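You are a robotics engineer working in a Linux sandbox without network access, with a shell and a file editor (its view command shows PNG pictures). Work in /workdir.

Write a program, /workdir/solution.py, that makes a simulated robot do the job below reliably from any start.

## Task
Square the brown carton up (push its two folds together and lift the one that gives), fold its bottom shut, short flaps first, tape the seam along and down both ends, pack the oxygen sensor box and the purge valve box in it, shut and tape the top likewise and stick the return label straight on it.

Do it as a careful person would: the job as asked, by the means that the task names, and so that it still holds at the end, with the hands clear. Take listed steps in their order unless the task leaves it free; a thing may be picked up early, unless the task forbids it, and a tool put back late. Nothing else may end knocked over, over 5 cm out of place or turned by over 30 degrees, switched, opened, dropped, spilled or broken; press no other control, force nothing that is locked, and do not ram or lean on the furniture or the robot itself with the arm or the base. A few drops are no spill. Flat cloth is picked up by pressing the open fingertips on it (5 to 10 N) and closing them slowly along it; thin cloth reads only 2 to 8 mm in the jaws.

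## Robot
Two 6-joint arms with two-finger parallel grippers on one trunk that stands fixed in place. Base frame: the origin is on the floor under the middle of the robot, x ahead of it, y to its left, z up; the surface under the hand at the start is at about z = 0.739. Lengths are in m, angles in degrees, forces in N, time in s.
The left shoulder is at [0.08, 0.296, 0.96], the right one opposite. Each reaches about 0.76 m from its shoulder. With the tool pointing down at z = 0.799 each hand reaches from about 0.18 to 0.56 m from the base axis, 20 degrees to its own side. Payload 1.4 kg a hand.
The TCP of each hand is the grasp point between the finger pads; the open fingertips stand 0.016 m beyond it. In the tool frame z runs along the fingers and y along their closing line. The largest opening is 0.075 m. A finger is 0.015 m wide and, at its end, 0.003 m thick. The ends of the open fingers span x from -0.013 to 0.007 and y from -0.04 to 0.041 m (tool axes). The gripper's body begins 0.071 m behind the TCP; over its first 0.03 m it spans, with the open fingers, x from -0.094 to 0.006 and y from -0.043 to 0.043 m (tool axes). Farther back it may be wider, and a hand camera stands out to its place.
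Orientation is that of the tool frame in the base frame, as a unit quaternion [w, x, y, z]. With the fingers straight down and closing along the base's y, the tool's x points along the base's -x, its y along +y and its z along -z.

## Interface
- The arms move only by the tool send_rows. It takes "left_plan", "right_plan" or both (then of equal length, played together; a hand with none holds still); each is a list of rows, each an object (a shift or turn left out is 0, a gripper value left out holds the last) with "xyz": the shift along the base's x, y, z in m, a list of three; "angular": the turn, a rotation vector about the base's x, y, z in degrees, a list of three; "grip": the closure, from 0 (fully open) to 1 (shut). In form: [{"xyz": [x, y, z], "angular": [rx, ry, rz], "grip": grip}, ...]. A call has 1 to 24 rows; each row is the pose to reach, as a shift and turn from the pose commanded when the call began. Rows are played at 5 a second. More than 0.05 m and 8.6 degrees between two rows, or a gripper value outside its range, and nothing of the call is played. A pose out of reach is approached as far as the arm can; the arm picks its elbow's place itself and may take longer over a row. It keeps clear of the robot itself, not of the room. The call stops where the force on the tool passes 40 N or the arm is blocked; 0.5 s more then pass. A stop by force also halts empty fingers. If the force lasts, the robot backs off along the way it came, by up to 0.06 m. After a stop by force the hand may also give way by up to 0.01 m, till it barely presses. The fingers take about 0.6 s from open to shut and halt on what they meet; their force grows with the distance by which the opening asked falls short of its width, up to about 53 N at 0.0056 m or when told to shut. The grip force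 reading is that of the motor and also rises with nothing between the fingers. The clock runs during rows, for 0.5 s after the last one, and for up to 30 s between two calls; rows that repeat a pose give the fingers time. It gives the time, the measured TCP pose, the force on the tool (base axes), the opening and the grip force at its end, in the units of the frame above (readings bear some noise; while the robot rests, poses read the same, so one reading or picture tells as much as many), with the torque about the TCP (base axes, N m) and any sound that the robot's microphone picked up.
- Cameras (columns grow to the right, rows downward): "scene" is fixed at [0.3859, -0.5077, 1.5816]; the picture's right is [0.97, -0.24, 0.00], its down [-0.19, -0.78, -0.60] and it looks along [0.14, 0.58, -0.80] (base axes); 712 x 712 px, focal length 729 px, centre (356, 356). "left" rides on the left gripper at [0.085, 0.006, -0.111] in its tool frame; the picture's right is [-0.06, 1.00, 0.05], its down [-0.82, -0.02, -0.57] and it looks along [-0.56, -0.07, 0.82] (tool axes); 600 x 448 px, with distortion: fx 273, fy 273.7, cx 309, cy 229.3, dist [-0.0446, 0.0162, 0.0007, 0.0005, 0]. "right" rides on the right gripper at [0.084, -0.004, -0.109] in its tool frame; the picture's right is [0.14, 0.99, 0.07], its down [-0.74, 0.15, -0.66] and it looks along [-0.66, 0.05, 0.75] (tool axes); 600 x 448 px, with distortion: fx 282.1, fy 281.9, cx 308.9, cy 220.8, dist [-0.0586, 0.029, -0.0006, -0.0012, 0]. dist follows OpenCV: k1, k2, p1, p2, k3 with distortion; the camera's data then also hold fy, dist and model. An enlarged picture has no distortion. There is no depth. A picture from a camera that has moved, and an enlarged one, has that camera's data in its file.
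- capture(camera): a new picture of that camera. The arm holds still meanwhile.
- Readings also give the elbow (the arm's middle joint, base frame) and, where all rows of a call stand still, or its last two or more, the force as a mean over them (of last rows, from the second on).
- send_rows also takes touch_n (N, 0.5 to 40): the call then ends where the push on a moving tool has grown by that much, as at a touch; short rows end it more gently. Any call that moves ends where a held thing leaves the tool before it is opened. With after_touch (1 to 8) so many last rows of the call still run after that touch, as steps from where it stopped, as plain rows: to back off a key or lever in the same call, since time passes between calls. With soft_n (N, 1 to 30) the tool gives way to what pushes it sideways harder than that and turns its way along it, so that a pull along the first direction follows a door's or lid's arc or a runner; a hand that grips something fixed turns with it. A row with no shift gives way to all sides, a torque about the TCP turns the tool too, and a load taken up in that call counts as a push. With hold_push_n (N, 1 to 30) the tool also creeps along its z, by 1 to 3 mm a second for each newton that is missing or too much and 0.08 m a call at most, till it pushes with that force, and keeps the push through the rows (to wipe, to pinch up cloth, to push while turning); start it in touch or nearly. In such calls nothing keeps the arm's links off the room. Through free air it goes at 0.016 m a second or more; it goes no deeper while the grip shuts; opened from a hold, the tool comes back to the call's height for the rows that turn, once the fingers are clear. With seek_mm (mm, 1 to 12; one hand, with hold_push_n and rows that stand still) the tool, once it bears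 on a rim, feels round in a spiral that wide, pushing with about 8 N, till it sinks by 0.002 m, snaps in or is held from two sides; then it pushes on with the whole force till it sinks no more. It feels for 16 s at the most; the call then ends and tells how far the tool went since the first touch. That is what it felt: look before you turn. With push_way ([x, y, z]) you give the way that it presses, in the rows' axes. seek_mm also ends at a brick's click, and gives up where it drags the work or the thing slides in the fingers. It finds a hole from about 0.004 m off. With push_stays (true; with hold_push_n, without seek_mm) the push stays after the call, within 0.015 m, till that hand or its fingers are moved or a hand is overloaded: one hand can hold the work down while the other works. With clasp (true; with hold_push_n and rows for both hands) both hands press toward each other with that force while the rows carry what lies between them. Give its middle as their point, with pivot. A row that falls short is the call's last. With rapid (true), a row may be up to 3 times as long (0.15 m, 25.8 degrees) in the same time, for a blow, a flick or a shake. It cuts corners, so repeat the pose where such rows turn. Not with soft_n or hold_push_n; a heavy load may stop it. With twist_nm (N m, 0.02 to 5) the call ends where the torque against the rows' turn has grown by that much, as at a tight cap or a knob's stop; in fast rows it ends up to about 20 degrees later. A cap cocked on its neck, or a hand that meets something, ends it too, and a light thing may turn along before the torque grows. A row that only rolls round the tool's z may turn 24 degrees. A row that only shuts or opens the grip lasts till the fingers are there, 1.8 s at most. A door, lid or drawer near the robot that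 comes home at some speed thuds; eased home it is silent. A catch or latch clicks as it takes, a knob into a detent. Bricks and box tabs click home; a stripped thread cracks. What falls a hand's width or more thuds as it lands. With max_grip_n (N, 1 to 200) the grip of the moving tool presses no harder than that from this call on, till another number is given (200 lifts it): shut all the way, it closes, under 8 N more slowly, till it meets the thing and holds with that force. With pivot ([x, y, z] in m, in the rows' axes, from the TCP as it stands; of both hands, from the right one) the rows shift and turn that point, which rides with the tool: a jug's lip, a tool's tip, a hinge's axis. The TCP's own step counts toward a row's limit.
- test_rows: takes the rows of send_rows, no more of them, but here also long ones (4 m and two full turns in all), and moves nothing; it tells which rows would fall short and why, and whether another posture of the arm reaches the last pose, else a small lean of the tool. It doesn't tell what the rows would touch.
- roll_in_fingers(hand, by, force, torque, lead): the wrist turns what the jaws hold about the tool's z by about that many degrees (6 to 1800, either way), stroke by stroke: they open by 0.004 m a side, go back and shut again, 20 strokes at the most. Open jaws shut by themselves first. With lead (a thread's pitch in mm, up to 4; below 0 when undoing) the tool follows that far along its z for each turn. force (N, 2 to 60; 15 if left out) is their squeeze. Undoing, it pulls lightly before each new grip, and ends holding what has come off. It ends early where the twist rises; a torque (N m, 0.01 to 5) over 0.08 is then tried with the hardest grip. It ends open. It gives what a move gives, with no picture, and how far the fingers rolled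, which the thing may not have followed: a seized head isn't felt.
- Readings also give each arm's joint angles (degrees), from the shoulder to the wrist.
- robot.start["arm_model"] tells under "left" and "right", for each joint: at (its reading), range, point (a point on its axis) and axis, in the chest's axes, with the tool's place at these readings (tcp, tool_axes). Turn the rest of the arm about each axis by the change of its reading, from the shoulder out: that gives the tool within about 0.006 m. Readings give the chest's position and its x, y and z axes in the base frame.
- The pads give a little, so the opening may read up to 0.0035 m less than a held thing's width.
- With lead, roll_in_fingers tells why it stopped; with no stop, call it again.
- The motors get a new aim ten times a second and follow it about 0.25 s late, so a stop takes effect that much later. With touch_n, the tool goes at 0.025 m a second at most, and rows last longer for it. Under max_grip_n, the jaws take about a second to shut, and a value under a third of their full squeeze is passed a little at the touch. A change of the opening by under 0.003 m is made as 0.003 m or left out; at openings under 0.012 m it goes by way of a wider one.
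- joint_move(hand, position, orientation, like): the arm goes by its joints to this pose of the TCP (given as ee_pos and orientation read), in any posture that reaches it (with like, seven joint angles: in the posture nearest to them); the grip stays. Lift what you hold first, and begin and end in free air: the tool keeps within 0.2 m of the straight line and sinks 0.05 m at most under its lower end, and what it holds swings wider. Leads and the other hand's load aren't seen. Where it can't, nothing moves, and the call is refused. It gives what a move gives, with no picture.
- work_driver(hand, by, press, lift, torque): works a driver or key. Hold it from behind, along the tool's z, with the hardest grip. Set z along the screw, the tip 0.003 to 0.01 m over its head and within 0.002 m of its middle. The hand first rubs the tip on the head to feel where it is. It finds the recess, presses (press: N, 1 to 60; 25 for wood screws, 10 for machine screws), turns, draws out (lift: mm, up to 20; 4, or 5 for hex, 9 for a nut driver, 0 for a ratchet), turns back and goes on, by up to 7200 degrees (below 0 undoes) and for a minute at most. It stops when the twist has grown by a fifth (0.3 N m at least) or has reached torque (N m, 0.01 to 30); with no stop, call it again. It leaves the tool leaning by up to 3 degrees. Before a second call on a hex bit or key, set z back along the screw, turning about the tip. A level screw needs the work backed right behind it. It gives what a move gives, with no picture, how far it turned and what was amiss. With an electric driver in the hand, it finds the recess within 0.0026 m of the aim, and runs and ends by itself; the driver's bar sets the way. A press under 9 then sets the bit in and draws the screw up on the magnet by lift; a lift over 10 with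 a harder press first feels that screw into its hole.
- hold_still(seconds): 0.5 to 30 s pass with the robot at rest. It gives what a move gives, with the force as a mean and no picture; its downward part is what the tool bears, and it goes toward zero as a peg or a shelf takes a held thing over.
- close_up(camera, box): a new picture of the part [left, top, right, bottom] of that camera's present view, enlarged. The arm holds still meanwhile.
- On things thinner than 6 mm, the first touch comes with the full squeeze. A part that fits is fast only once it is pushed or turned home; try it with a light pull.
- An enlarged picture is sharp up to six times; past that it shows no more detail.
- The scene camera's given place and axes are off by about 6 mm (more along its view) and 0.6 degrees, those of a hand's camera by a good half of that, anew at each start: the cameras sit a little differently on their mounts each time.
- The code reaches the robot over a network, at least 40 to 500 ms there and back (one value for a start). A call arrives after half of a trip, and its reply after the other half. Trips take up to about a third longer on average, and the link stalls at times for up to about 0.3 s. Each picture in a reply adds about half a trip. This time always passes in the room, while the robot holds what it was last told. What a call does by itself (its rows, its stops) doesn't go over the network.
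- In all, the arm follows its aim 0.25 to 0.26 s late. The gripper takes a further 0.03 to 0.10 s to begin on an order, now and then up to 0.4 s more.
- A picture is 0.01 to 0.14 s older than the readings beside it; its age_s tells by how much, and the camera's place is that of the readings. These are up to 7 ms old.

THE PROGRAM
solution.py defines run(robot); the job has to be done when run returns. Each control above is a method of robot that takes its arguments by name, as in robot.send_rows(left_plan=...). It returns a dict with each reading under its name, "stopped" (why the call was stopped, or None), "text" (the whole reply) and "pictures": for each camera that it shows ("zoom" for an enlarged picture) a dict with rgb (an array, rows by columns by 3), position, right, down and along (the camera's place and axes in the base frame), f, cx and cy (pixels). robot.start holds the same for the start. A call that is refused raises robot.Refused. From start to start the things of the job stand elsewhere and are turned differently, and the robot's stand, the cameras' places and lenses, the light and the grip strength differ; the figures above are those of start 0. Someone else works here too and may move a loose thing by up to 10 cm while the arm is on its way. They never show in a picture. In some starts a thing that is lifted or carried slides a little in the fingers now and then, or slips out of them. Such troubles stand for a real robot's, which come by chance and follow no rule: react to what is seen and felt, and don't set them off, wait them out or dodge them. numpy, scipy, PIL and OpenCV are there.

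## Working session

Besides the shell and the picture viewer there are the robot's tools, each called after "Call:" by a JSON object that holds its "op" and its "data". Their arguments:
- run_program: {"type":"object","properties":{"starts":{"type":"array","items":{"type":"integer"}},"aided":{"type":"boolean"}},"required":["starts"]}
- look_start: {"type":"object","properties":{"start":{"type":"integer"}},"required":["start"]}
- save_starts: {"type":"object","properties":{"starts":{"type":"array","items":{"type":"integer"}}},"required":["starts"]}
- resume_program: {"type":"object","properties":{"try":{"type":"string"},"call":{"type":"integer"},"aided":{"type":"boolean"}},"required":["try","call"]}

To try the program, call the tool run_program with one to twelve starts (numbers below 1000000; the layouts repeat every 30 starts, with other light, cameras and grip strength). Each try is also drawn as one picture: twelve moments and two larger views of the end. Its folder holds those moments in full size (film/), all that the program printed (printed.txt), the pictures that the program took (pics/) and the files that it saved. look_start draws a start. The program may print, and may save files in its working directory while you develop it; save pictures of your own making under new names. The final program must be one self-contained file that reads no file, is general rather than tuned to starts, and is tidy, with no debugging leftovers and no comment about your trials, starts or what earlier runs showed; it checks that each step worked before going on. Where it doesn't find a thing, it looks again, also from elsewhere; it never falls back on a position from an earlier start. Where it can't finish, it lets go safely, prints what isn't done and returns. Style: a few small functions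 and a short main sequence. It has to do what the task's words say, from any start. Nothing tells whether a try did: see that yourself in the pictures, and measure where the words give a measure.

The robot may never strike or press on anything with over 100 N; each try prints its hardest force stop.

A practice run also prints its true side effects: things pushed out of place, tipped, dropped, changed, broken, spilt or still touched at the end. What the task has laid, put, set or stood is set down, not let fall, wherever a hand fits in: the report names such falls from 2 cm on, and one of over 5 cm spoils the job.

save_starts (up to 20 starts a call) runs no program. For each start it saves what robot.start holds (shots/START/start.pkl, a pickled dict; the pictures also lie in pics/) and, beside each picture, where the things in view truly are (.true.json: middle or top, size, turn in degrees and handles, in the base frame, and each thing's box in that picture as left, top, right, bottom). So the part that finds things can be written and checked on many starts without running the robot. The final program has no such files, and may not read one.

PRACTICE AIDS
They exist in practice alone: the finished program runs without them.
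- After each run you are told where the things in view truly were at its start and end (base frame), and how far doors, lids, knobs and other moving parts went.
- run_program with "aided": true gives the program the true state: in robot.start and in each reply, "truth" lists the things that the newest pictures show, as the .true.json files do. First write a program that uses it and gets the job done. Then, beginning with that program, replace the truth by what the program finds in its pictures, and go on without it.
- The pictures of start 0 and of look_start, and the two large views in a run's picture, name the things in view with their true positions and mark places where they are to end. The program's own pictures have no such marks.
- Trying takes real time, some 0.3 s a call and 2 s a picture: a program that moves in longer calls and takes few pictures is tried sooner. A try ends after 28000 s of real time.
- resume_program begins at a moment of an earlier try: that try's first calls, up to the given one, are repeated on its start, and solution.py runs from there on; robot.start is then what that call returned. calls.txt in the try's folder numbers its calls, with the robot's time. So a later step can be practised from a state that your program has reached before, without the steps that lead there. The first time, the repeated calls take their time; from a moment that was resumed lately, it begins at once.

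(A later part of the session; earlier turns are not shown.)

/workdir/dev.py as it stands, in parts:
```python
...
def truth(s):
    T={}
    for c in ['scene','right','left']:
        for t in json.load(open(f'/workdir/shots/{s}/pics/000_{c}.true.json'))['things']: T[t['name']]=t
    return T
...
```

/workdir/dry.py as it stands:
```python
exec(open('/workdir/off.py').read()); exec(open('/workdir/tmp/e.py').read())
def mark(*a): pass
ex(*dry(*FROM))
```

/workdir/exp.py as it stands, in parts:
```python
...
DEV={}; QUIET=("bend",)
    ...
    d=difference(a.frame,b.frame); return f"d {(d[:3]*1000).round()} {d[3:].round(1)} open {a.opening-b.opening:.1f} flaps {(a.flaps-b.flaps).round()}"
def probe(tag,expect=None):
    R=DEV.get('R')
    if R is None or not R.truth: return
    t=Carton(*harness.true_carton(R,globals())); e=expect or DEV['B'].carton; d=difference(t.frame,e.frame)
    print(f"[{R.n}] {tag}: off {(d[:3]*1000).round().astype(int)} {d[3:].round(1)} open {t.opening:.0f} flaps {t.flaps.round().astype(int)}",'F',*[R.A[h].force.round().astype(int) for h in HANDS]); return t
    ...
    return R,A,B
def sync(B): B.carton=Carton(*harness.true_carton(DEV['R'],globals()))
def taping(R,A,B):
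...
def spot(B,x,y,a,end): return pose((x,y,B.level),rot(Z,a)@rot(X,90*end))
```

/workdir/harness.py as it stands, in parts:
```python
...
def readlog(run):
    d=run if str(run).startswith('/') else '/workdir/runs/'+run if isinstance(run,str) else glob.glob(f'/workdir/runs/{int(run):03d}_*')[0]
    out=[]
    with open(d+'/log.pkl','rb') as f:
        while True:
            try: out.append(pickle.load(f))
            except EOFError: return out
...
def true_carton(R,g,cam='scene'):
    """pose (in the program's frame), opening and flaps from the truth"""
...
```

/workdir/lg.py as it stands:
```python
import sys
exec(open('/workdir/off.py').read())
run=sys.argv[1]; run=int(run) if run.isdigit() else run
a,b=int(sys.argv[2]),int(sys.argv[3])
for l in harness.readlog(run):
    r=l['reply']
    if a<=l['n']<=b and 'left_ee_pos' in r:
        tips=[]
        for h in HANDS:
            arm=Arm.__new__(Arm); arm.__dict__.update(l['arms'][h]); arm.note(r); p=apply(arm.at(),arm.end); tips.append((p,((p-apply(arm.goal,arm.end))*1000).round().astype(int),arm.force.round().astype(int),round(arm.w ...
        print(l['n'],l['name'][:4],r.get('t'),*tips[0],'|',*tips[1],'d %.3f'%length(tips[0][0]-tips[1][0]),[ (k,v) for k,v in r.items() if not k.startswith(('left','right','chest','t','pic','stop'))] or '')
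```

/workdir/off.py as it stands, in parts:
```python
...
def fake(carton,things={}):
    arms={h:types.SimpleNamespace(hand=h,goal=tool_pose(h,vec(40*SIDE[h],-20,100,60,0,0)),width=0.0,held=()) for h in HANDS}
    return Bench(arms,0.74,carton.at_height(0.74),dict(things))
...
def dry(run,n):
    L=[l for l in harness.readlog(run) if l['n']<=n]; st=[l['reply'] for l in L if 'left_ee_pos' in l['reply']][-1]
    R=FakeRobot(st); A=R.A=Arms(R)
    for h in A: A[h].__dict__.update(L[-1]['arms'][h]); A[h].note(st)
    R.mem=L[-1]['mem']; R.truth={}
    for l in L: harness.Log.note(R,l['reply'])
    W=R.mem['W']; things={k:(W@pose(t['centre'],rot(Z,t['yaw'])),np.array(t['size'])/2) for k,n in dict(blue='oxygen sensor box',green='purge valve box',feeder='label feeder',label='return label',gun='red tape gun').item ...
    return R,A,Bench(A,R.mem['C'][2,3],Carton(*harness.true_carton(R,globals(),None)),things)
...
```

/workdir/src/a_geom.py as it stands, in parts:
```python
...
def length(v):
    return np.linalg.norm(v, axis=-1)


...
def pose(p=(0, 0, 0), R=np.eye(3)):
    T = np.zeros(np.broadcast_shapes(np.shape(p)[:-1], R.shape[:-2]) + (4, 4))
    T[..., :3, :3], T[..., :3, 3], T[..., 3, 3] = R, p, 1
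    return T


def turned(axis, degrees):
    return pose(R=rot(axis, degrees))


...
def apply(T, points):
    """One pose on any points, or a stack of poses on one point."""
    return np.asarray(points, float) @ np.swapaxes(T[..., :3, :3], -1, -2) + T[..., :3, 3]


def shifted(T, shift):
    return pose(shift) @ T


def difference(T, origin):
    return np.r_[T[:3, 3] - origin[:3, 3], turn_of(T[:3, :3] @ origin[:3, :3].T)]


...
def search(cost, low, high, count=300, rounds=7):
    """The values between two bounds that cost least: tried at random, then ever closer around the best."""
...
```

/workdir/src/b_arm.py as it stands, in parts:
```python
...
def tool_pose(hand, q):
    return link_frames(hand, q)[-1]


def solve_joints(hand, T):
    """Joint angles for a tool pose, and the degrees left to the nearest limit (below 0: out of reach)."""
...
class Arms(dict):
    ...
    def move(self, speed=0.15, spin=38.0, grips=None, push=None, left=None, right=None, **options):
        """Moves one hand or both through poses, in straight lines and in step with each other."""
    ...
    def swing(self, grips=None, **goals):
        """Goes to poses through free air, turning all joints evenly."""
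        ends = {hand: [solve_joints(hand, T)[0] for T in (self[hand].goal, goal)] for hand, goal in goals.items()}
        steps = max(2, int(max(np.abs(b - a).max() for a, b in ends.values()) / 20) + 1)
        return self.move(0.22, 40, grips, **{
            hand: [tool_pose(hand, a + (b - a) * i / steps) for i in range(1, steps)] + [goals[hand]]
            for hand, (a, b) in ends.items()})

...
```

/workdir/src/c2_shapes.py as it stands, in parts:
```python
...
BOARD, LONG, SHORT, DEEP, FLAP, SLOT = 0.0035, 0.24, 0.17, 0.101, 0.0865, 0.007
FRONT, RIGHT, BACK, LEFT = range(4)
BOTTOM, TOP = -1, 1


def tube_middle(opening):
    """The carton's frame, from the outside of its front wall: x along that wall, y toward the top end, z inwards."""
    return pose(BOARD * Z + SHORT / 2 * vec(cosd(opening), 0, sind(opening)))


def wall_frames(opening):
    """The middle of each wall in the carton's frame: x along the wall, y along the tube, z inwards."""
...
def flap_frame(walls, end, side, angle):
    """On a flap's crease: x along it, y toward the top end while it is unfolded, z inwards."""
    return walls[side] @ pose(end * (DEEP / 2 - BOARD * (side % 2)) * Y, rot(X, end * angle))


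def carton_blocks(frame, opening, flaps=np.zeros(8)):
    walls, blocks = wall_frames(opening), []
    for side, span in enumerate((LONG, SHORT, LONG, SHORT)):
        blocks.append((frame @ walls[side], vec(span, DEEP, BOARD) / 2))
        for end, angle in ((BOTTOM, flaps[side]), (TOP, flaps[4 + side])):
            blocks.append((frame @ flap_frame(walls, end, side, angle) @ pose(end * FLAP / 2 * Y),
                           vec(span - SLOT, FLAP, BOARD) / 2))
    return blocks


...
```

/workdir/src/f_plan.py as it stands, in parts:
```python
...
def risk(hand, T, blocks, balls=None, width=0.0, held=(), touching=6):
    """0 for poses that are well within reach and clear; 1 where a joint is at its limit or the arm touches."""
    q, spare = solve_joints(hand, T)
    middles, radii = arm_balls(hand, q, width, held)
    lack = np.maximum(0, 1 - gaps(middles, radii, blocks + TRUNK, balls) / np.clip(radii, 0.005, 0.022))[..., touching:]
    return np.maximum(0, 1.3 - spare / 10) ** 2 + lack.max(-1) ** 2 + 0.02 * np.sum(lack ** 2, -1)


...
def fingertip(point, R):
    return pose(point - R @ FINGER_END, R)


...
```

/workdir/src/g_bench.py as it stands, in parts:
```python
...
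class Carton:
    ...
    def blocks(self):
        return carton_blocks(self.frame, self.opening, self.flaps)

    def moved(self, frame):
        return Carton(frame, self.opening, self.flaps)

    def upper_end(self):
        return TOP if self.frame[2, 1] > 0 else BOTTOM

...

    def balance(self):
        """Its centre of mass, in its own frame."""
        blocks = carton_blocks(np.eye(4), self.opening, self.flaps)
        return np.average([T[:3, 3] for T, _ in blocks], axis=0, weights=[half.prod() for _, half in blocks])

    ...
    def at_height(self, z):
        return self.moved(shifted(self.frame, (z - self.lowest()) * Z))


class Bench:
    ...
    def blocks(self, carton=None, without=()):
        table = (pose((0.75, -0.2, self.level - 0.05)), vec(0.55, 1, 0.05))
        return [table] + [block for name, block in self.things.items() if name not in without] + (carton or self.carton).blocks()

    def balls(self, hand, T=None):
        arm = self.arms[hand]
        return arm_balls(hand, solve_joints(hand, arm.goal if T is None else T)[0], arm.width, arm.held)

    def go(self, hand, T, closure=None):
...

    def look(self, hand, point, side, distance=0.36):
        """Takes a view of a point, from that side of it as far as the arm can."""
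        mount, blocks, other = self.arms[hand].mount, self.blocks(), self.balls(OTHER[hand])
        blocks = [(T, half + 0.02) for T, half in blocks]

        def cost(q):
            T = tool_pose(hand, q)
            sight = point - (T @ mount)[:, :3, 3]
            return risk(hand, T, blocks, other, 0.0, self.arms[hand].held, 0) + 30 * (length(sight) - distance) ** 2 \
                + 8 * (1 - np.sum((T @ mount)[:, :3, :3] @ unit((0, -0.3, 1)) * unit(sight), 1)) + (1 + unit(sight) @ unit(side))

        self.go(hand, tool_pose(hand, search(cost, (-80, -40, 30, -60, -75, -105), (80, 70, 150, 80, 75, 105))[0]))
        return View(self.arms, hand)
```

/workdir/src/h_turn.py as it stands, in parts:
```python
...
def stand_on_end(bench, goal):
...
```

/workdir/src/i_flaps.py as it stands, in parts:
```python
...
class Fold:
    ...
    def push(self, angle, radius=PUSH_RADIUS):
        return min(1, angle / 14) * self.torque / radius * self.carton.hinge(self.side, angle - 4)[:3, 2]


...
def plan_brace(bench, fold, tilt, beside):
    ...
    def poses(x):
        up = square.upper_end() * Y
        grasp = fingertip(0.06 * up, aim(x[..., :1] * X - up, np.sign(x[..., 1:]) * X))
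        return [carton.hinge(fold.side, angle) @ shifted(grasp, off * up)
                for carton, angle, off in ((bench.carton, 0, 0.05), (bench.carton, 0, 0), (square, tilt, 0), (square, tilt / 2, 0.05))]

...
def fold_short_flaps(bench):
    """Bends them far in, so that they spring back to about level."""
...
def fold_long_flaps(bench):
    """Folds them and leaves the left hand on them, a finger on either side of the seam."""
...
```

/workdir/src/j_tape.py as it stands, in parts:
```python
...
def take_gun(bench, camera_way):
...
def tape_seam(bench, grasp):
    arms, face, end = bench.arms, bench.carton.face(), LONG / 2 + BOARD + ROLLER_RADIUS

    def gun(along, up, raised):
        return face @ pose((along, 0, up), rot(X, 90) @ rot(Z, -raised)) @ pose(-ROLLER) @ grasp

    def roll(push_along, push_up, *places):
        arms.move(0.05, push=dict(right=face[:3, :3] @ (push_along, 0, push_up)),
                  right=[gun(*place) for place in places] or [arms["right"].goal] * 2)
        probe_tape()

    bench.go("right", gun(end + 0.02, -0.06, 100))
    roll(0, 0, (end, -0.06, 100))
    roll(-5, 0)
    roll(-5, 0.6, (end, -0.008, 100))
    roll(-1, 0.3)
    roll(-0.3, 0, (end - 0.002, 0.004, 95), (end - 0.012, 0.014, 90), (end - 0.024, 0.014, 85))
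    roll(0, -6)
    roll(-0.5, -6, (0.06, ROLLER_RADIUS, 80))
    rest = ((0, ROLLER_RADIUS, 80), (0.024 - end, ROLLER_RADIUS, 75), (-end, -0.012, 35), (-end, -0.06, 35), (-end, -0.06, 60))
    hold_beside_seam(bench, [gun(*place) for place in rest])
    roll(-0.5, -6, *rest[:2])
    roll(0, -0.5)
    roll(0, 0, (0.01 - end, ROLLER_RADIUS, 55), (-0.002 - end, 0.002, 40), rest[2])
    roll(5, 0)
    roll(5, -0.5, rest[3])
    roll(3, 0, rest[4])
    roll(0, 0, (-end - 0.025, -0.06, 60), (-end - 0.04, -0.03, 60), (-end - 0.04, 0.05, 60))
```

```bash
cd /workdir && python3 lg.py 64 223 250; python3 - <<'E'
import harness
for l in harness.readlog(64):
    if l['n'] in (224,): print(l['n'],l['reply']['text'][-700:])
E
```

```text
223 send 342.5 [0.433 0.    0.925] [0 0 0] [ 0  0 13] 0.0 | [0.35  0.009 0.869] [0 6 5] [-2  6 -3] 0.022 d 0.101 [('heard', 'snap')]
224 send 346.1 [0.435 0.002 0.926] [2 2 0] [ 0 -1 12] 0.0 | [ 0.318 -0.005  0.943] [ -9 -41 -30] [ -2  -5 -11] 0.022 d 0.119 
225 send 347.2 [0.435 0.002 0.926] [3 2 0] [-2  1 -1] 0.0 | [ 0.318 -0.005  0.943] [ -9 -41 -30] [ -1  -4 -11] 0.022 d 0.119 
226 send 348.4 [0.436 0.005 0.988] [3 5 3] [-8  2 -2] 0.0 | [0.322 0.017 0.955] [ -4 -19 -18] [-1 -1 -8] 0.022 d 0.119 
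227 send 352.2 [0.311 0.391 1.025] [1 0 1] [2 1 2] 0.0 | [0.325 0.025 0.963] [ -2 -11 -11] [ 0  0 -6] 0.022 d 0.372 
228 send 358.1 [0.31  0.391 1.025] [1 0 1] [1 0 2] 0.0 | [ 0.43  -0.296  0.895] [-126   76   81] [-7  1 -7] 0.022 d 0.710 
229 send 361.4 [0.31  0.391 1.025] [1 0 1] [2 1 2] 0.0 | [ 0.556 -0.373  0.815] [-1 -1  1] [-1  0 -4] 0.022 d 0.830 
230 send 363.1 [0.31  0.391 1.025] [1 0 1] [2 2 1] 0.0 | [ 0.557 -0.374  0.766] [ 1 -2  1] [ 2 -2 -4] 0.022 d 0.845 
231 send 363.9 [0.31  0.391 1.025] [1 0 1] [3 0 0] 0.0 | [ 0.453 -0.517  0.749] [0 0 1] [-1  2 -1] 0.022 d 0.960 
232 send 365.0 [0.31  0.391 1.025] [1 0 1] [2 0 1] 0.0 | [ 0.452 -0.517  0.748] [0 0 0] [-1  1  1] 0.053 d 0.959 
233 send 366.2 [0.31  0.391 1.025] [1 0 1] [2 0 2] 0.0 | [ 0.455 -0.518  0.83 ] [ 2 -2  2] [ 4 -3 -1] 0.053 d 0.941 
236 hold 367.9 [0.31  0.391 1.025] [1 0 1] [2 0 1] 0.0 | [ 0.455 -0.518  0.83 ] [ 2 -2  2] [ 1 -2  0] 0.053 d 0.941 
237 send 373.5 [ 0.301 -0.029  0.859] [1 1 0] [ 1 -1  2] 0.0 | [ 0.455 -0.518  0.83 ] [ 2 -2  2] [ 1 -2 -1] 0.053 d 0.514 
238 send 379.5 [ 0.301 -0.029  0.859] [1 1 0] [0 1 2] 0.0 | [ 0.504 -0.313  0.893] [ 25 -55  34] [-1 -2  0] 0.0 d 0.352 
239 send 381.8 [ 0.301 -0.029  0.859] [1 1 0] [0 0 2] 0.0 | [ 0.48  -0.258  0.86 ] [0 0 0] [-6  4  0] 0.0 d 0.291 
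240 send 382.9 [ 0.313 -0.044  0.859] [1 1 0] [-2  2  2] 0.0 | [ 0.468 -0.244  0.859] [ 1 -2 -1] [ 7 -5 -2] 0.0 d 0.253 
241 send 383.8 [ 0.313 -0.045  0.859] [2 1 1] [-7  9  2] 0.0 | [ 0.468 -0.243  0.859] [ 1 -1  0] [ 4 -7 -1] 0.0 d 0.252 
243 send 386.4 [ 0.316 -0.044  0.939] [ 4  2 -4] [-4  4 -2] 0.0 | [ 0.465 -0.243  0.936] [-3 -1 -8] [ 6 -7 -1] 0.0 d 0.249 
245 send 389.7 [0.449 0.023 0.939] [-8 -2 -4] [-4  7  1] 0.0 | [ 0.459 -0.224  0.942] [ 2  2 -1] [ 3 -9  0] 0.0 d 0.247 
246 send 391.6 [0.45  0.023 0.879] [-7 -2 -4] [-3  8  1] 0.0 | [ 0.457 -0.223  0.888] [1 3 4] [-3 -3  2] 0.0 d 0.246 
247 send 392.5 [0.455 0.026 0.879] [-2  0 -4] [-1  0  0] 0.0 | [ 0.456 -0.224  0.882] [ 0  1 -2] [-4  5  1] 0.0 d 0.250 
248 send 393.6 [0.455 0.055 0.883] [-1  0 -1] [ 2 -2 -2] 0.0 | [ 0.458 -0.256  0.884] [2 0 1] [-4  3  1] 0.0 d 0.311 
250 hold 395.0 [0.455 0.055 0.883] [-1  0 -1] [ 2 -2 -2] 0.0 | [ 0.458 -0.256  0.885] [ 2 -1  1] [-2  2  1] 0.0 d 0.311 
224 , -0.02]
left_grip_width: 0.0
left_grasp_force: 40.9
left_joint angles: [27.1, 34.7, 0.0, 73.3, 47.4, 56.9, -1.4]
left_elbow: [0.2111, 0.222, 1.1771]
right_ee_pos: [0.3093, 0.0602, 1.1088]
right_orientation: [0.619, -0.425, 0.659, -0.036]
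right_wrist_force: [-2.0, -5.3, -10.9]
right_wrist_torque: [0.34, -0.11, 0.25]
right_grip_width: 0.0219
right_grasp_force: 52.8
right_joint angles: [71.5, -3.9, 0.0, 112.0, -0.4, 130.6, -24.4]
right_elbow: [0.061, -0.2979, 1.2229]
right joints allow a turn about the tool's z of: [140.0, -20.0]
the left forearm leant on something, up to 8 N
chest position: [-0.0002, 0.0001, 0.9601]
chest axes: [[1.0, 0.0, 0.0001], [0.0, 1.0, 0.0001], [-0.0001, -0.0001, 1.0]]
```

View /workdir/runs/064_start0/film.png

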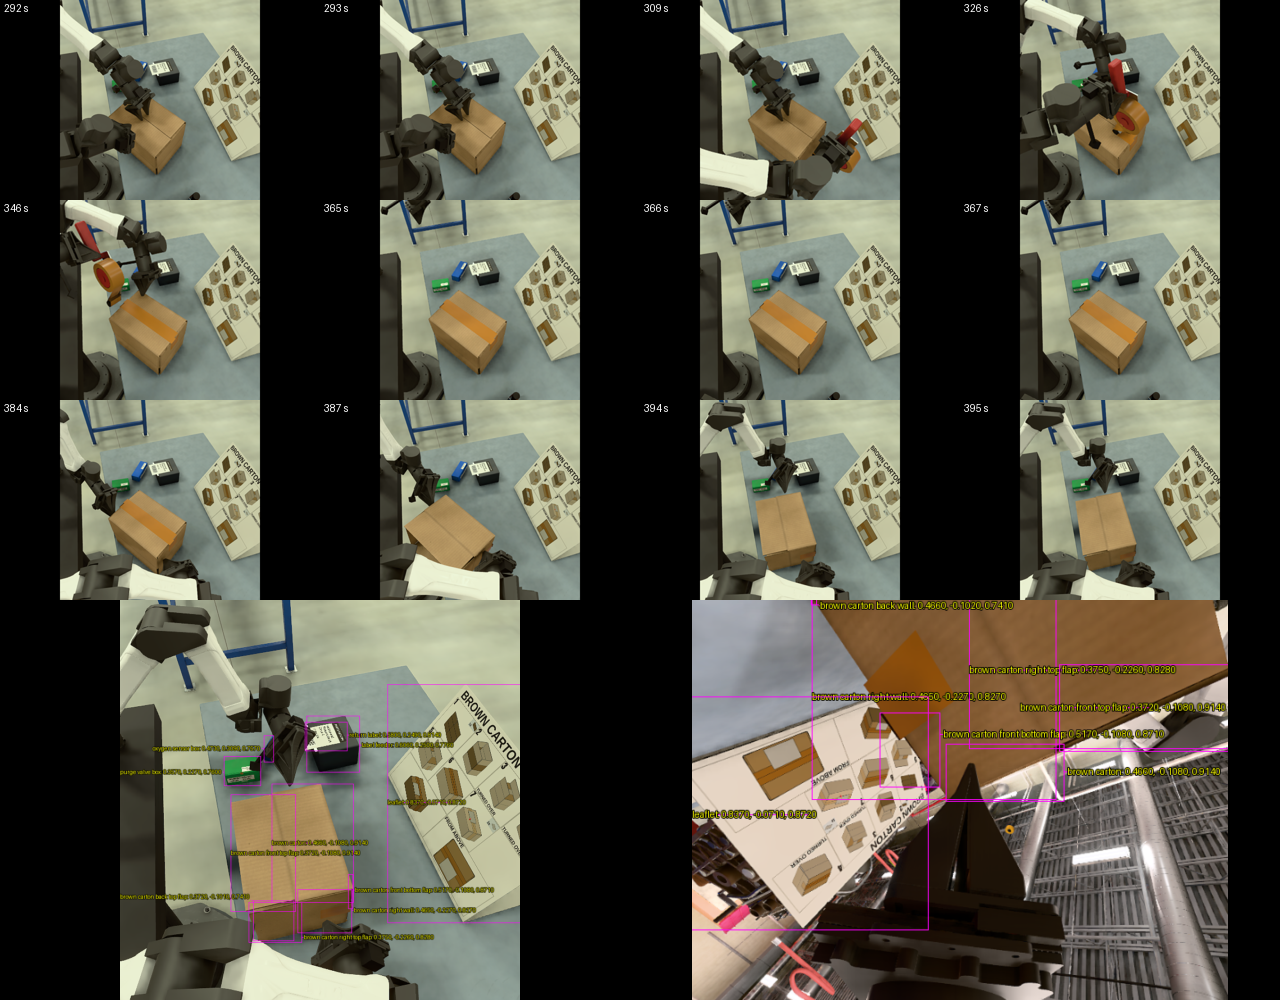

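```bash
cd /workdir && python3 - <<'E'
s=open('src/g_bench.py').read()
a=s.index("    def upper_end(self):"); b=s.index("    def balance(self):")
s=s[:a]+'''    def reversed(self):
        """The same carton with its other end as the one to work on."""
        return Carton(self.frame @ turned(X, 180), 180 - self.opening, self.flaps[[6, 5, 4, 7, 2, 1, 0, 3]])

    def face(self):
        """The middle of the working end when it is shut: x along the seam, z outwards."""
        return self.frame @ turned(X, 90) @ pose((DEEP + BOARD) / 2 * Z)

    def folded(self, sides, angle):
        carton = self.moved(self.frame)
        carton.flaps[:4][list(sides)] = angle
        return carton

    def hinge(self, side, angle):
        return self.frame @ flap_frame(wall_frames(self.opening), -1, side, angle)

    def on_flap(self, side, angle, radius, off=0.0):
        """A point over the outside of a flap at the working end."""
        return apply(self.hinge(side, angle), (0, -radius, -BOARD / 2 - off))

'''+s[b:]
open('src/g_bench.py','w').write(s)
s=open('src/i_flaps.py').read()
s=s.replace('''        up = square.upper_end() * Y
        grasp = fingertip(0.06 * up, aim(x[..., :1] * X - up, np.sign(x[..., 1:]) * X))
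        return [carton.hinge(fold.side, angle) @ shifted(grasp, off * up)''','''        grasp = fingertip(-0.06 * Y, aim(x[..., :1] * X + Y, np.sign(x[..., 1:]) * X))
        return [carton.hinge(fold.side, angle) @ shifted(grasp, -off * Y)''')
open('src/i_flaps.py','w').write(s)
s=open('src/c2_shapes.py').read()
s=s.replace("BOTTOM, TOP = -1, 1\n","").replace("((BOTTOM, flaps[side]), (TOP, flaps[4 + side]))","((-1, flaps[side]), (1, flaps[4 + side]))")
s=s.replace("y toward the top end, z inwards","y away from the working end, z inwards").replace("y toward the top end while it is unfolded","y as on its wall while it is unfolded")
open('src/c2_shapes.py','w').write(s)
s=open('src/j_tape.py').read()
s=s.replace('''    roll(0, 0, (-end - 0.025, -0.06, 60), (-end - 0.04, -0.03, 60), (-end - 0.04, 0.05, 60))
''','''    roll(0, 0, (-end - 0.025, -0.055, 50))
    bench.withdraw("left")
    roll(0, 0, (-end - 0.03, 0.04, 50))
''')
open('src/j_tape.py','w').write(s)
s=open('src/g_bench.py').read()
s=s.replace('''    def look(self''','''    def withdraw(self, hand):
        """Lets go of what the hand presses on and takes it out of the other one's way."""
        self.arms.move(**{hand: self.arms[hand].goal})
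        self.arms.move(**{hand: self.arms[hand].goal @ pose(-0.05 * Z)})
        self.go(hand, tool_pose(hand, vec(20 * SIDE[hand], -10, 100, 70, 0, 0)))

    def look(self''')
open('src/g_bench.py','w').write(s)
s=open('exp.py').read()
s=s.replace("def probe(tag,expect=None):",'''def canon(t,e):
    alt=[t,Carton(t.frame@turned(Y,180),t.opening,t.flaps[[2,3,0,1,6,7,4,5]])]; alt+=[c.reversed() for c in alt]
    return min(alt,key=lambda c:length(difference(c.frame,e.frame)[3:]))
def probe(tag,expect=None):''').replace("t=Carton(*harness.true_carton(R,globals())); e=expect or DEV['B'].carton;","e=expect or DEV['B'].carton; t=canon(Carton(*harness.true_carton(R,globals())),e);")
s=s.replace("def sync(B): B.carton=Carton(*harness.true_carton(DEV['R'],globals()))","def sync(B): B.carton=canon(Carton(*harness.true_carton(DEV['R'],globals())),B.carton)")
open('exp.py','w').write(s)
E
grep -n "TOP\|BOTTOM\|upper_" src/*.py exp.py off.py
cat > tmp/e.py <<'E'
def ex(R,A,B):
    real='R' in DEV; B.gun=R.mem['gun']; B.things['gun']=(B.gun,vec(0.154, 0.063, 0.029))
    B.carton=B.carton.reversed()
    B.withdraw('right')
    stand_on_end(B,spot(B,0.44,-0.1,-55,-1))
    if real: mark(R,'stood')
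FROM=('064_start0',250)
E
python3 dry.py
```

```text
  way right 2.61
  pinch [-33.6   0.7  -0. ] left 0.14
  pinch [-15.1  -0.6   0. ] right 12.11
  way left 0.00
```

```bash
cd /workdir && python3 - <<'E'
s=open('src/g_bench.py').read()
s=s.replace('''        self.arms.move(**{hand: self.arms[hand].goal})
        self.arms.move(**{hand: self.arms[hand].goal @ pose(-0.05 * Z)})
''','''        if self.arms[hand].push.any():
            self.arms.move(**{hand: self.arms[hand].goal})
            self.arms.move(**{hand: shifted(self.arms[hand].goal, 0.04 * Z)})
''')
open('src/g_bench.py','w').write(s)
E
python3 dry.py
```

```text
  way right 0.01
  pinch [-33.6   0.7  -0. ] left 0.14
  pinch [-15.1  -0.6   0. ] right 12.11
  way left 0.00
```

Call:
{"op": "resume_program", "data": {"try": "064_start0", "call": 250, "aided": true}}

```text
start 0: the program ran to its end; ended at 424 s after 16 calls; force stops 0; side effects: none; picture: runs/065_start0/film.png
truly, at the start (base frame, m): brown carton middle [0.465, -0.003, 0.741], turned -92.0 degrees; oxygen sensor box middle [0.473, 0.309, 0.757], turned 55.0 degrees; brown carton inside top [0.42, -0.001, 0.827], turned -92.0 degrees; purge valve box middle [0.351, 0.18, 0.76], turned -25.0 degrees; return label middle [0.58, 0.249, 0.814], turned -88.0 degrees; brown carton front bottom flap middle [0.371, 0.001, 0.741], turned to 0.0 degrees (shut 90.0, open 0.0); brown carton left bottom flap middle [0.376, 0.036, 0.748], turned to 0.0 degrees (shut 90.0, open 0.0); brown carton back bottom flap middle [0.364, -0.168, 0.751], turned to 0.0 degrees (shut 90.0, open 0.0); brown carton right bottom flap middle [0.366, -0.204, 0.744], turned to -0.0 degrees (shut 90.0, open 0.0); brown carton left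 wall middle [0.466, 0.033, 0.748], turned to 2.0 degrees (shut 90.0, open 0.0); brown carton back wall middle [0.458, -0.172, 0.751], turned to 178.0 degrees (shut 90.0, open 0.0); brown carton right wall middle [0.456, -0.208, 0.744], turned to 2.0 degrees (shut 90.0, open 0.0); brown carton left top flap middle [0.556, 0.029, 0.748], turned to 0.0 degrees (shut 90.0, open 0.0); brown carton front top flap middle [0.558, -0.006, 0.741], turned to 0.0 degrees (shut 90.0, open 0.0); brown carton back top flap middle [0.551, -0.176, 0.751], turned to 0.0 degrees (shut 90.0, open 0.0); label feeder middle [0.606, 0.25, 0.776], turned -88.0 degrees
truly, at the end (base frame, m): brown carton middle [0.513, -0.063, 0.791], turned -56.0 degrees; oxygen sensor box middle [0.473, 0.309, 0.757], turned 55.0 degrees; brown carton inside top [0.441, -0.112, 0.747], turned -56.0 degrees; purge valve box middle [0.357, 0.227, 0.76], turned -2.0 degrees; return label middle [0.58, 0.249, 0.814], turned -88.0 degrees; brown carton front top flap middle [0.513, -0.063, 0.885], turned to -0.7 degrees (shut 90.0, open 0.0); brown carton left top flap middle [0.372, -0.01, 0.881], turned to 2.8 degrees (shut 90.0, open 0.0); brown carton back top flap middle [0.366, -0.155, 0.885], turned to 1.0 degrees (shut 90.0, open 0.0); brown carton right top flap middle [0.508, -0.21, 0.881], turned to -0.0 degrees (shut 90.0, open 0.0); brown carton left wall middle [0.371, -0.008, 0.791], turned to 92.1 degrees (shut 90.0, open 0.0); brown carton front bottom flap middle [0.477, -0.087, 0.741], turned to 90.2 degrees (shut 90.0, open 0.0); brown carton left bottom flap middle [0.394, -0.045, 0.745], turned to 89.9 degrees (shut 90.0, open 0.0); brown carton back wall middle [0.366, -0.155, 0.791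], turned to 87.9 degrees (shut 90.0, open 0.0); brown carton right wall middle [0.508, -0.21, 0.791], turned to 92.1 degrees (shut 90.0, open 0.0); brown carton back bottom flap middle [0.401, -0.131, 0.741], turned to 90.2 degrees (shut 90.0, open 0.0); brown carton right bottom flap middle [0.485, -0.173, 0.745], turned to 90.0 degrees (shut 90.0, open 0.0)
truly, parts that move: brown carton front bottom flap turns from 90 (shut) to 0 (open) degrees: 0 at the start, 0 to 90.3 on the way, 90.2 at the end; brown carton left bottom flap turns from 90 (shut) to 0 (open) degrees: 0 at the start, 0 to 90 on the way, 89.9 at the end; brown carton back bottom flap turns from 90 (shut) to 0 (open) degrees: 0 at the start, 0 to 90.3 on the way, 90.2 at the end; brown carton right bottom flap turns from 90 (shut) to 0 (open) degrees: -0 at the start, -0 to 90.7 on the way, 90 at the end; brown carton left wall turns from 90 (shut) to 0 (open) degrees: 2 at the start, 2 to 92.1 on the way, 92.1 at the end; brown carton back wall turns from 90 (shut) to 0 (open) degrees: 178 at the start, 87.9 to 178 on the way, 87.9 at the end; brown carton right wall turns from 90 (shut) to 0 (open) degrees: 2 at the start, 2 to 92.1 on the way, 92.1 at the end; brown carton left top flap turns from 90 (shut) to 0 (open) degrees: 0 at the start, 0 to 2.8 on the way, 2.8 at the end
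  pinch [-37.9   0.3   0. ] left 0.27
  pinch [-15.7  -0.5   0. ] right 12.20
[255] ready: off [0 0 0] [0. 0. 0.] open 88 flaps [ 1  0  1  3 90 90 90 90] F [0 0 2] [ 3 -1  1]
[257] scooped: off [-6  0  3] [-0.2  3.9 -0.9] open 88 flaps [ 1  0  0  3 90 90 90 90] F [-1  1 -2] [ 2 -1  1]
[259] pinched: off [-33   4  13] [ 0.2 19.7 -0.4] open 88 flaps [ 1  0  1  3 90 90 90 90] F [ 1  0 -2] [ 2 -1  2]
[261] turn: off [-70 -44  60] [ 19.1 -26.4  -0.8] open 88 flaps [ 1  0 -1  3 90 90 90 90] F [-3  7 -4] [ 1 -1  2]
[265] stood: off [-3 -1  0] [ 0.1 -0.   0.2] open 88 flaps [ 1  0 -1  3 90 90 90 90] F [ 6 -3  1] [2 0 1]
MARK stood 266
```

```bash
cd /workdir && cat tmp/lay.py; python3 tmp/lay.py; python3 - <<'E'
import dev
for s in range(20):
    T=dev.truth(s); o=[]
    for n in ('brown carton','oxygen sensor box','purge valve box','label feeder','red tape gun'):
        t=T.get(n)
        o.append('-' if not t else '%.2f %.2f %4.0f'%(*t['centre'][:2],t['yaw'])+(' %s t%s'%([int(x*1000) for x in t['size']],t.get('tilt')) if 'box' in n else ''))
    print(s,' | '.join(o))
E
```

```text
import sys; sys.path.insert(0,'/workdir')
import dev,cv2,numpy as np
ims=[]
for s in range(20):
    T=dev.truth(s); p=dev.loadpic(f'/workdir/shots/{s}/pics/000_scene.png'); z=T['brown carton']['foot_top_z'][0] if 'brown carton' in T else .74
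    res=0.004; im=dev.topview(p,z,0.0,0.92,-0.85,0.55,res)//2+40
    P=lambda x,y:np.stack([(0.55-y)/res,(0.92-x)/res],-1)
    def box(c,sz,yaw,col):
        a=np.radians(yaw);u=np.array([np.cos(a),np.sin(a)]);v=np.array([-u[1],u[0]])
        q=np.array([np.array(c[:2])+i*u*sz[0]/2+j*v*sz[1]/2 for i,j in((1,1),(1,-1),(-1,-1),(-1,1))]); dev.line(im,P(q[:,0],q[:,1]),col,True)
    for n,col in (('oxygen sensor box',(60,120,255)),('purge valve box',(0,255,0)),('label feeder',(255,255,255)),('red tape gun',(255,0,0))):
        if n in T: box(T[n]['centre'],T[n]['size'],T[n]['yaw'],col)
    c=T.get('brown carton')
    if c: a=np.radians(c['yaw']); box(np.array(c['centre'][:2])+0.085*np.array([np.cos(a),np.sin(a)]),(0.41,0.274),c['yaw'],(255,200,0))
    for y in(.3,-.3): cv2.circle(im,tuple(P(0.06,y).astype(int)),4,(255,255,0),-1)
    cv2.drawMarker(im,tuple(P(0.42,-0.1).astype(int)),(255,0,255),0,8)
    cv2.putText(im,str(s),(4,16),0,0.55,(255,255,255)); ims.append(im)
dev.tile(ims,4)
0 0.47 -0.00  -92 | 0.47 0.31   55 [122, 43, 37] t0 | 0.35 0.18  -25 [87, 51, 43] t0 | 0.61 0.25  -88 | -
1 0.45 -0.20 -108 | 0.38 0.16   94 [116, 41, 35] t0 | 0.45 0.04   77 [82, 48, 41] t0 | 0.60 0.03 -129 | 0.39 -0.58   33
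2 - | 0.31 0.19 -132 [122, 43, 37] t0 | 0.47 0.08   61 [87, 51, 43] t0 | - | -
3 0.40 -0.10 -103 | 0.35 0.16 -123 [117, 41, 35] t0 | 0.47 0.07  -15 [83, 49, 41] t0 | - | -
4 0.40 -0.05  -48 | 0.33 0.15  -99 [122, 43, 37] t0 | 0.45 0.26  146 [87, 51, 43] t0 | 0.59 0.21  -92 | -
5 0.53 -0.10  -85 | 0.39 0.10   95 [118, 41, 35] t0 | 0.49 0.25  134 [83, 49, 41] t0 | 0.67 0.20 -101 | -
6 0.45 -0.18  -89 | 0.47 0.04  164 [114, 40, 34] t0 | 0.45 0.14   26 [81, 47, 40] t0 | - | -
7 0.49 -0.19  -66 | 0.45 0.03   77 [120, 42, 36] t0 | 0.47 0.19 -139 [85, 50, 42] t0 | 0.65 0.06 -112 | -
8 0.37 -0.16  -93 | 0.56 0.07  167 [127, 44, 38] t0 | 0.41 0.10   -1 [90, 53, 44] t0 | 0.60 -0.05 -115 | -
9 0.53 -0.24  -83 | 0.40 -0.01 -153 [130, 45, 39] t0 | 0.52 0.05   82 [92, 54, 45] t0 | - | -
10 0.46 -0.23  -85 | 0.45 -0.04 -180 [127, 44, 38] t0 | 0.49 0.07  153 [90, 53, 44] t0 | - | 0.43 -0.63    7
11 0.54 -0.27 -120 | 0.44 0.03 -111 [116, 41, 35] t0 | 0.58 0.02  -10 [82, 48, 41] t0 | - | -
12 0.46 -0.11 -104 | 0.36 0.12   65 [122, 43, 37] t0 | 0.34 0.24 -164 [87, 51, 43] t0 | 0.59 0.15  -88 | -
13 0.51 -0.09  -84 | 0.38 0.19 -126 [113, 40, 34] t0 | 0.51 0.25   -8 [80, 47, 40] t0 | 0.64 0.16  -86 | -
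14 0.37 -0.23  -82 | 0.35 -0.01  -41 [128, 45, 38] t0 | 0.35 0.12  -25 [91, 53, 45] t0 | - | -
15 0.44 -0.14 -101 | 0.52 0.06  -79 [119, 42, 36] t0 | 0.51 0.27 -134 [84, 50, 42] t0 | - | -
16 0.41 -0.12  -79 | 0.33 0.27  105 [112, 39, 34] t0 | 0.34 0.11  -79 [79, 47, 39] t0 | 0.56 0.20  -70 | -
17 0.48 -0.04  -67 | 0.46 0.18 -119 [117, 41, 35] t0 | 0.34 0.23 -115 [83, 49, 41] t0 | 0.61 0.19  -91 | -
18 0.41 -0.15  -97 | 0.51 0.16  -89 [111, 39, 33] t0 | 0.42 0.20  -94 [79, 46, 39] t0 | - | -
19 0.50 -0.10 -108 | 0.37 0.16  -83 [113, 40, 34] t0 | 0.50 0.16  -30 [80, 47, 40] t0 | 0.64 0.12  -90 | -
```

View /workdir/tmp/s.png

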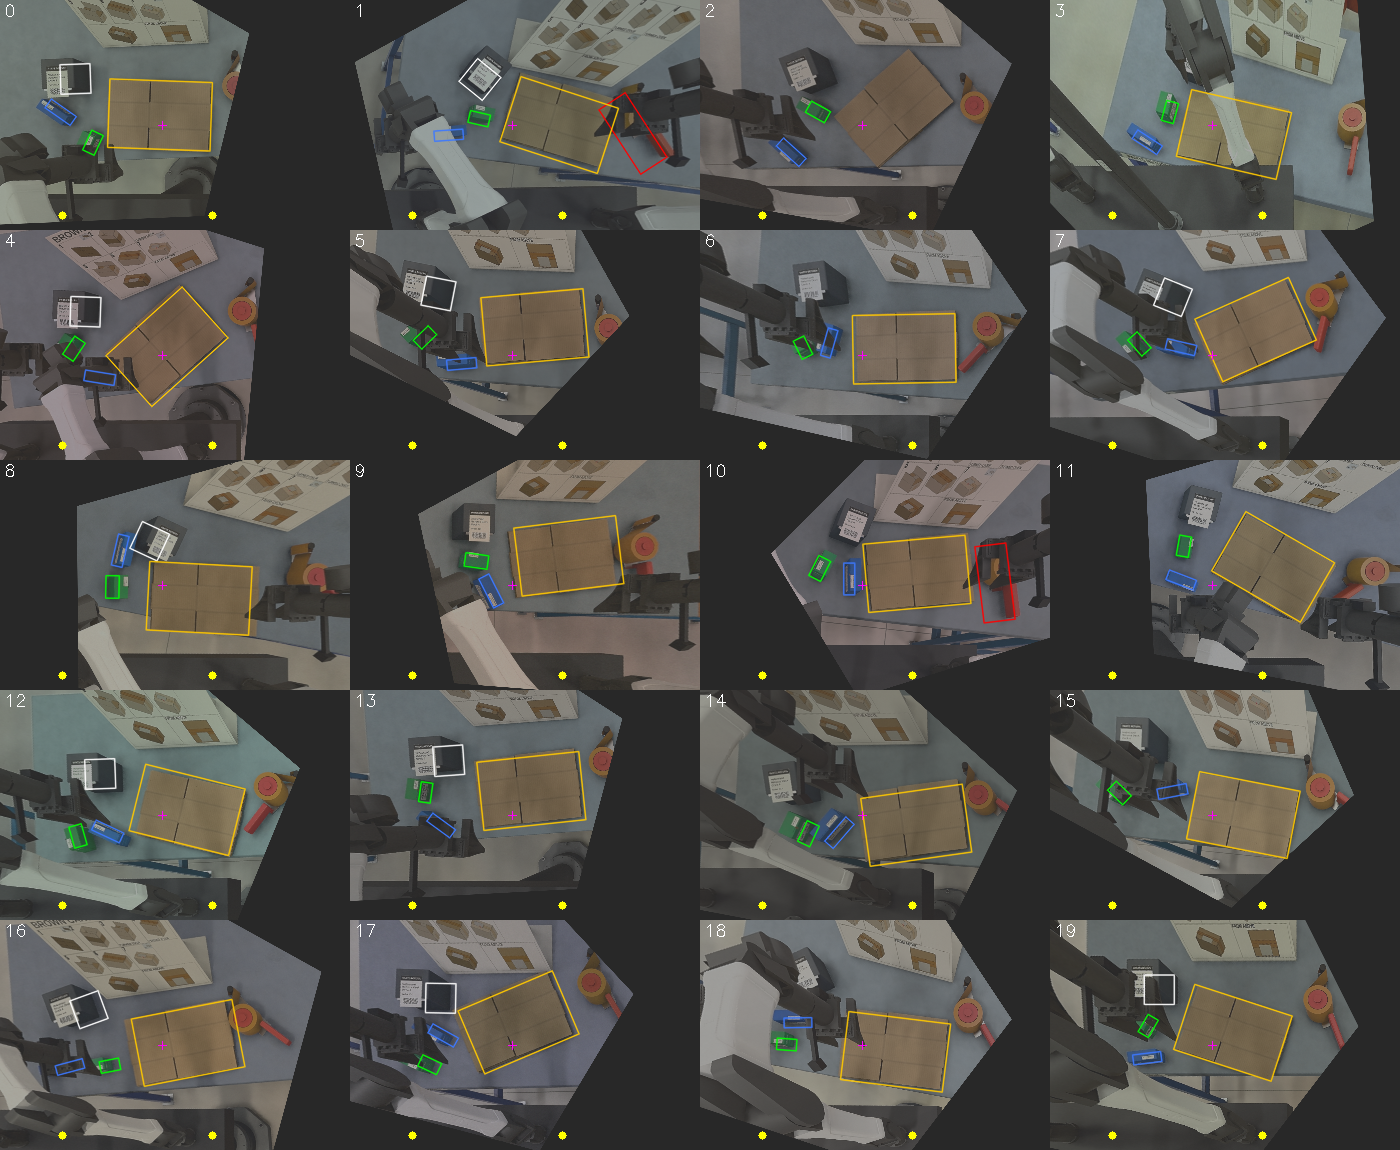

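```bash
cd /workdir && cat > tmp/pk.py <<'E'
exec(open('/workdir/off.py').read())
BLUE,GREEN=vec(.122,.043,.037),vec(.087,.051,.043)
def best(hand,x,y,a,which,s=0.95):
    B=fake(Carton(pose((x,y,0.9),rot(Z,a)@rot(X,-90)),90,[0]*4+[90]*4)); blocks=B.blocks()
    size=(GREEN,BLUE)[which]*s
    place=pose((x,y,0.74+0.007+which*GREEN[2]*s+size[2]/2),rot(Z,a+90*which))
    def T(p): return place@turned(Z,p[...,3]*which)@fingertip(vec(p[...,0]*(size[0]/2-0.018),0,size[2]/2-0.02),rot(Z,180*(p[...,2]>0))@rot(Y,p[...,1])@aim(-Z,X))
    p,c=search(lambda p:risk(hand,T(p),blocks,None,size[1]+0.01,(),0),(-1,-30,-1,-8),(1,30,1,8),80,4)
    return c,p
for hand in HANDS:
  for a in (-55,-75,-90,-110):
    print(hand,a)
    for x in (0.40,0.44):
        print('  ',x,*['| %.2f: %.1f %.1f'%(y,min(9,best(hand,x,y,a,0)[0]),min(9,best(hand,x,y,a,1)[0])) for y in ((0.06,0.02,-0.02,-0.06,-0.1) if hand=='left' else (-0.06,-0.1,-0.14))])
E
python3 tmp/pk.py
```

```text
left -55
   0.4 | 0.06: 0.4 0.2 | 0.02: 0.4 0.2 | -0.02: 0.4 0.2 | -0.06: 0.5 0.2 | -0.10: 1.7 1.2
   0.44 | 0.06: 0.4 0.2 | 0.02: 0.4 0.2 | -0.02: 0.6 0.2 | -0.06: 1.7 0.7 | -0.10: 1.7 3.4
left -75
   0.4 | 0.06: 0.3 0.2 | 0.02: 0.3 0.2 | -0.02: 0.3 0.2 | -0.06: 0.5 0.2 | -0.10: 1.7 0.6
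   0.44 | 0.06: 0.2 0.2 | 0.02: 0.3 0.2 | -0.02: 0.5 0.3 | -0.06: 1.7 0.9 | -0.10: 1.7 1.4
left -90
   0.4 | 0.06: 0.4 0.2 | 0.02: 0.3 0.2 | -0.02: 0.3 0.2 | -0.06: 0.4 0.3 | -0.10: 1.7 1.1
   0.44 | 0.06: 0.5 0.2 | 0.02: 0.4 0.2 | -0.02: 0.4 0.4 | -0.06: 1.7 1.1 | -0.10: 1.6 1.2
left -110
   0.4 | 0.06: 1.2 0.2 | 0.02: 1.0 0.2 | -0.02: 0.8 0.2 | -0.06: 0.7 0.6 | -0.10: 1.7 1.0
   0.44 | 0.06: 1.3 0.2 | 0.02: 1.1 0.2 | -0.02: 1.0 0.5 | -0.06: 1.7 1.0 | -0.10: 2.0 1.3
right -55
   0.4 | -0.06: 1.8 0.2 | -0.10: 1.6 0.3 | -0.14: 1.4 0.2
   0.44 | -0.06: 1.7 0.2 | -0.10: 1.5 0.2 | -0.14: 1.3 0.2
right -75
   0.4 | -0.06: 0.9 0.2 | -0.10: 1.1 0.2 | -0.14: 1.4 0.2
   0.44 | -0.06: 1.1 0.2 | -0.10: 1.3 0.2 | -0.14: 1.5 0.3
right -90
   0.4 | -0.06: 0.4 0.2 | -0.10: 0.5 0.2 | -0.14: 0.7 0.2
   0.44 | -0.06: 0.5 0.2 | -0.10: 0.6 0.2 | -0.14: 0.8 0.2
right -110
   0.4 | -0.06: 0.3 0.2 | -0.10: 0.3 0.2 | -0.14: 0.2 0.2
   0.44 | -0.06: 0.3 0.2 | -0.10: 0.2 0.2 | -0.14: 0.2 0.2
```

```bash
cd /workdir && cat > tmp/top.py <<'E'
exec(open('/workdir/off.py').read())
import io,contextlib,time
def trial(x,y,a,low):
    R,A,B=dry('065_start0',266); B.things={}
    B.carton=Carton(pose((x,y,0.9),rot(Z,a)@rot(X,-90)),90,[0]*4+[90*low]*4).at_height(B.level)
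    for h in HANDS: A.swing(**{h:tool_pose(h,vec(20*SIDE[h],-10,100,70,0,0))})
    out=[]; globals()['note']=lambda w,h,v,l=0: out.append((w.split()[0][:4]+h[:1],v)) if not w.startswith(('bend','way')) else 0
    worst=[0,0]; mv=A.move
    def move(*p,**k):
        if len(A['right'].held) and k.get('push') and k.get('right') is not None:
            for T in k['right']:
                r=risk('right',T,B.blocks()[:1],B.balls('left'),0.022,A['right'].held,0)
                if r>worst[0]: worst[:]=r,(apply(inv(B.carton.face())@T,A['right'].end)[[0,2]].round(2),solve_joints('right',T)[0].round())
        return mv(*p,**k)
    with contextlib.redirect_stdout(io.StringIO()):
      try:
        fold_short_flaps(B); fold_long_flaps(B); B.gun=R.mem['gun']; g=take_gun(B,1); A.move=move; tape_seam(B,g)
      except Failed as e: out.append(('fail',9))
    print(x,y,a,low,*['%s %.1f'%o for o in out if o[1]>0.35],'tape %.1f'%worst[0],worst[1],flush=True)
if __name__=='__main__':
  for x,y,a,low in eval(sys.argv[1]): trial(x,y,a,low)
E
sed -i 's/(-end, -0.012, 35), (-end, -0.06, 35)/(-end, -0.012, 38), (-end, -0.06, 38)/' src/j_tape.py
export OMP_NUM_THREADS=1; time (python3 tmp/top.py "[(x,y,a,1) for x,y in ((.44,-.1),(.44,-.02)) for a in (-45,-55,-65)]" & python3 tmp/top.py "[(x,y,a,1) for x,y in ((.40,-.06),(.47,-.1)) for a in (-45,-55,-65)]"; wait)
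```

```text
0.4 -0.06 -45 1 foldl 2.3 foldr 4.2 tape 10.0 (array([-0.14, -0.06]), array([ 88.,  31., 137., -73.,  47., -48.]))
0.44 -0.1 -45 1 foldl 2.3 foldr 1.4 bracl 0.4 tape 2.1 (array([-0.14, -0.06]), array([ 80.,  28., 146., -79.,  39., -49.]))
0.4 -0.06 -55 1 foldl 2.2 foldr 0.9 tape 3.5 (array([-0.14, -0.06]), array([ 85.,  38., 122., -64.,  54., -47.]))
0.44 -0.1 -55 1 foldl 2.2 foldr 3.5 bracl 0.6 tape 1.8 (array([-0.14, -0.06]), array([ 78.,  34., 131., -70.,  47., -48.]))
0.4 -0.06 -65 1 foldl 1.9 tape 1.5 (array([-0.14, -0.06]), array([ 81.,  45., 106., -54.,  61., -46.]))
0.44 -0.1 -65 1 foldl 1.9 foldr 1.2 bracl 0.8 tape 1.6 (array([-0.14, -0.06]), array([ 75.,  41., 116., -60.,  55., -47.]))
0.44 -0.02 -45 1 foldl 2.3 foldr 4.2 tape 1.9 (array([-0.14, -0.06]), array([ 82.,  36., 126., -67.,  41., -49.]))
0.47 -0.1 -45 1 foldl 2.3 foldr 2.2 bracl 0.6 tape 2.0 (array([-0.14, -0.06]), array([ 74.,  28., 144., -78.,  34., -50.]))
0.44 -0.02 -55 1 foldl 2.0 foldr 0.9 tape 1.7 (array([-0.14, -0.06]), array([ 80.,  44., 109., -58.,  50., -48.]))
0.47 -0.1 -55 1 foldl 2.2 foldr 0.7 bracl 0.9 tape 1.8 (array([-0.14, -0.06]), array([ 73.,  35., 129., -69.,  43., -49.]))
0.44 -0.02 -65 1 foldl 1.6 foldr 0.8 bracl 0.4 besil 0.5 tape 1.6 (array([-0.14, -0.06]), array([ 78.,  52.,  91., -47.,  57., -47.]))
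0.47 -0.1 -65 1 foldl 1.8 foldr 3.3 bracl 1.2 tape 2.9 (array([-0.13,  0.01]), array([ 64.,  17., 120., -41.,  42., -31.]))
real	0m16.993s
user	0m31.646s
sys	0m1.770s
```

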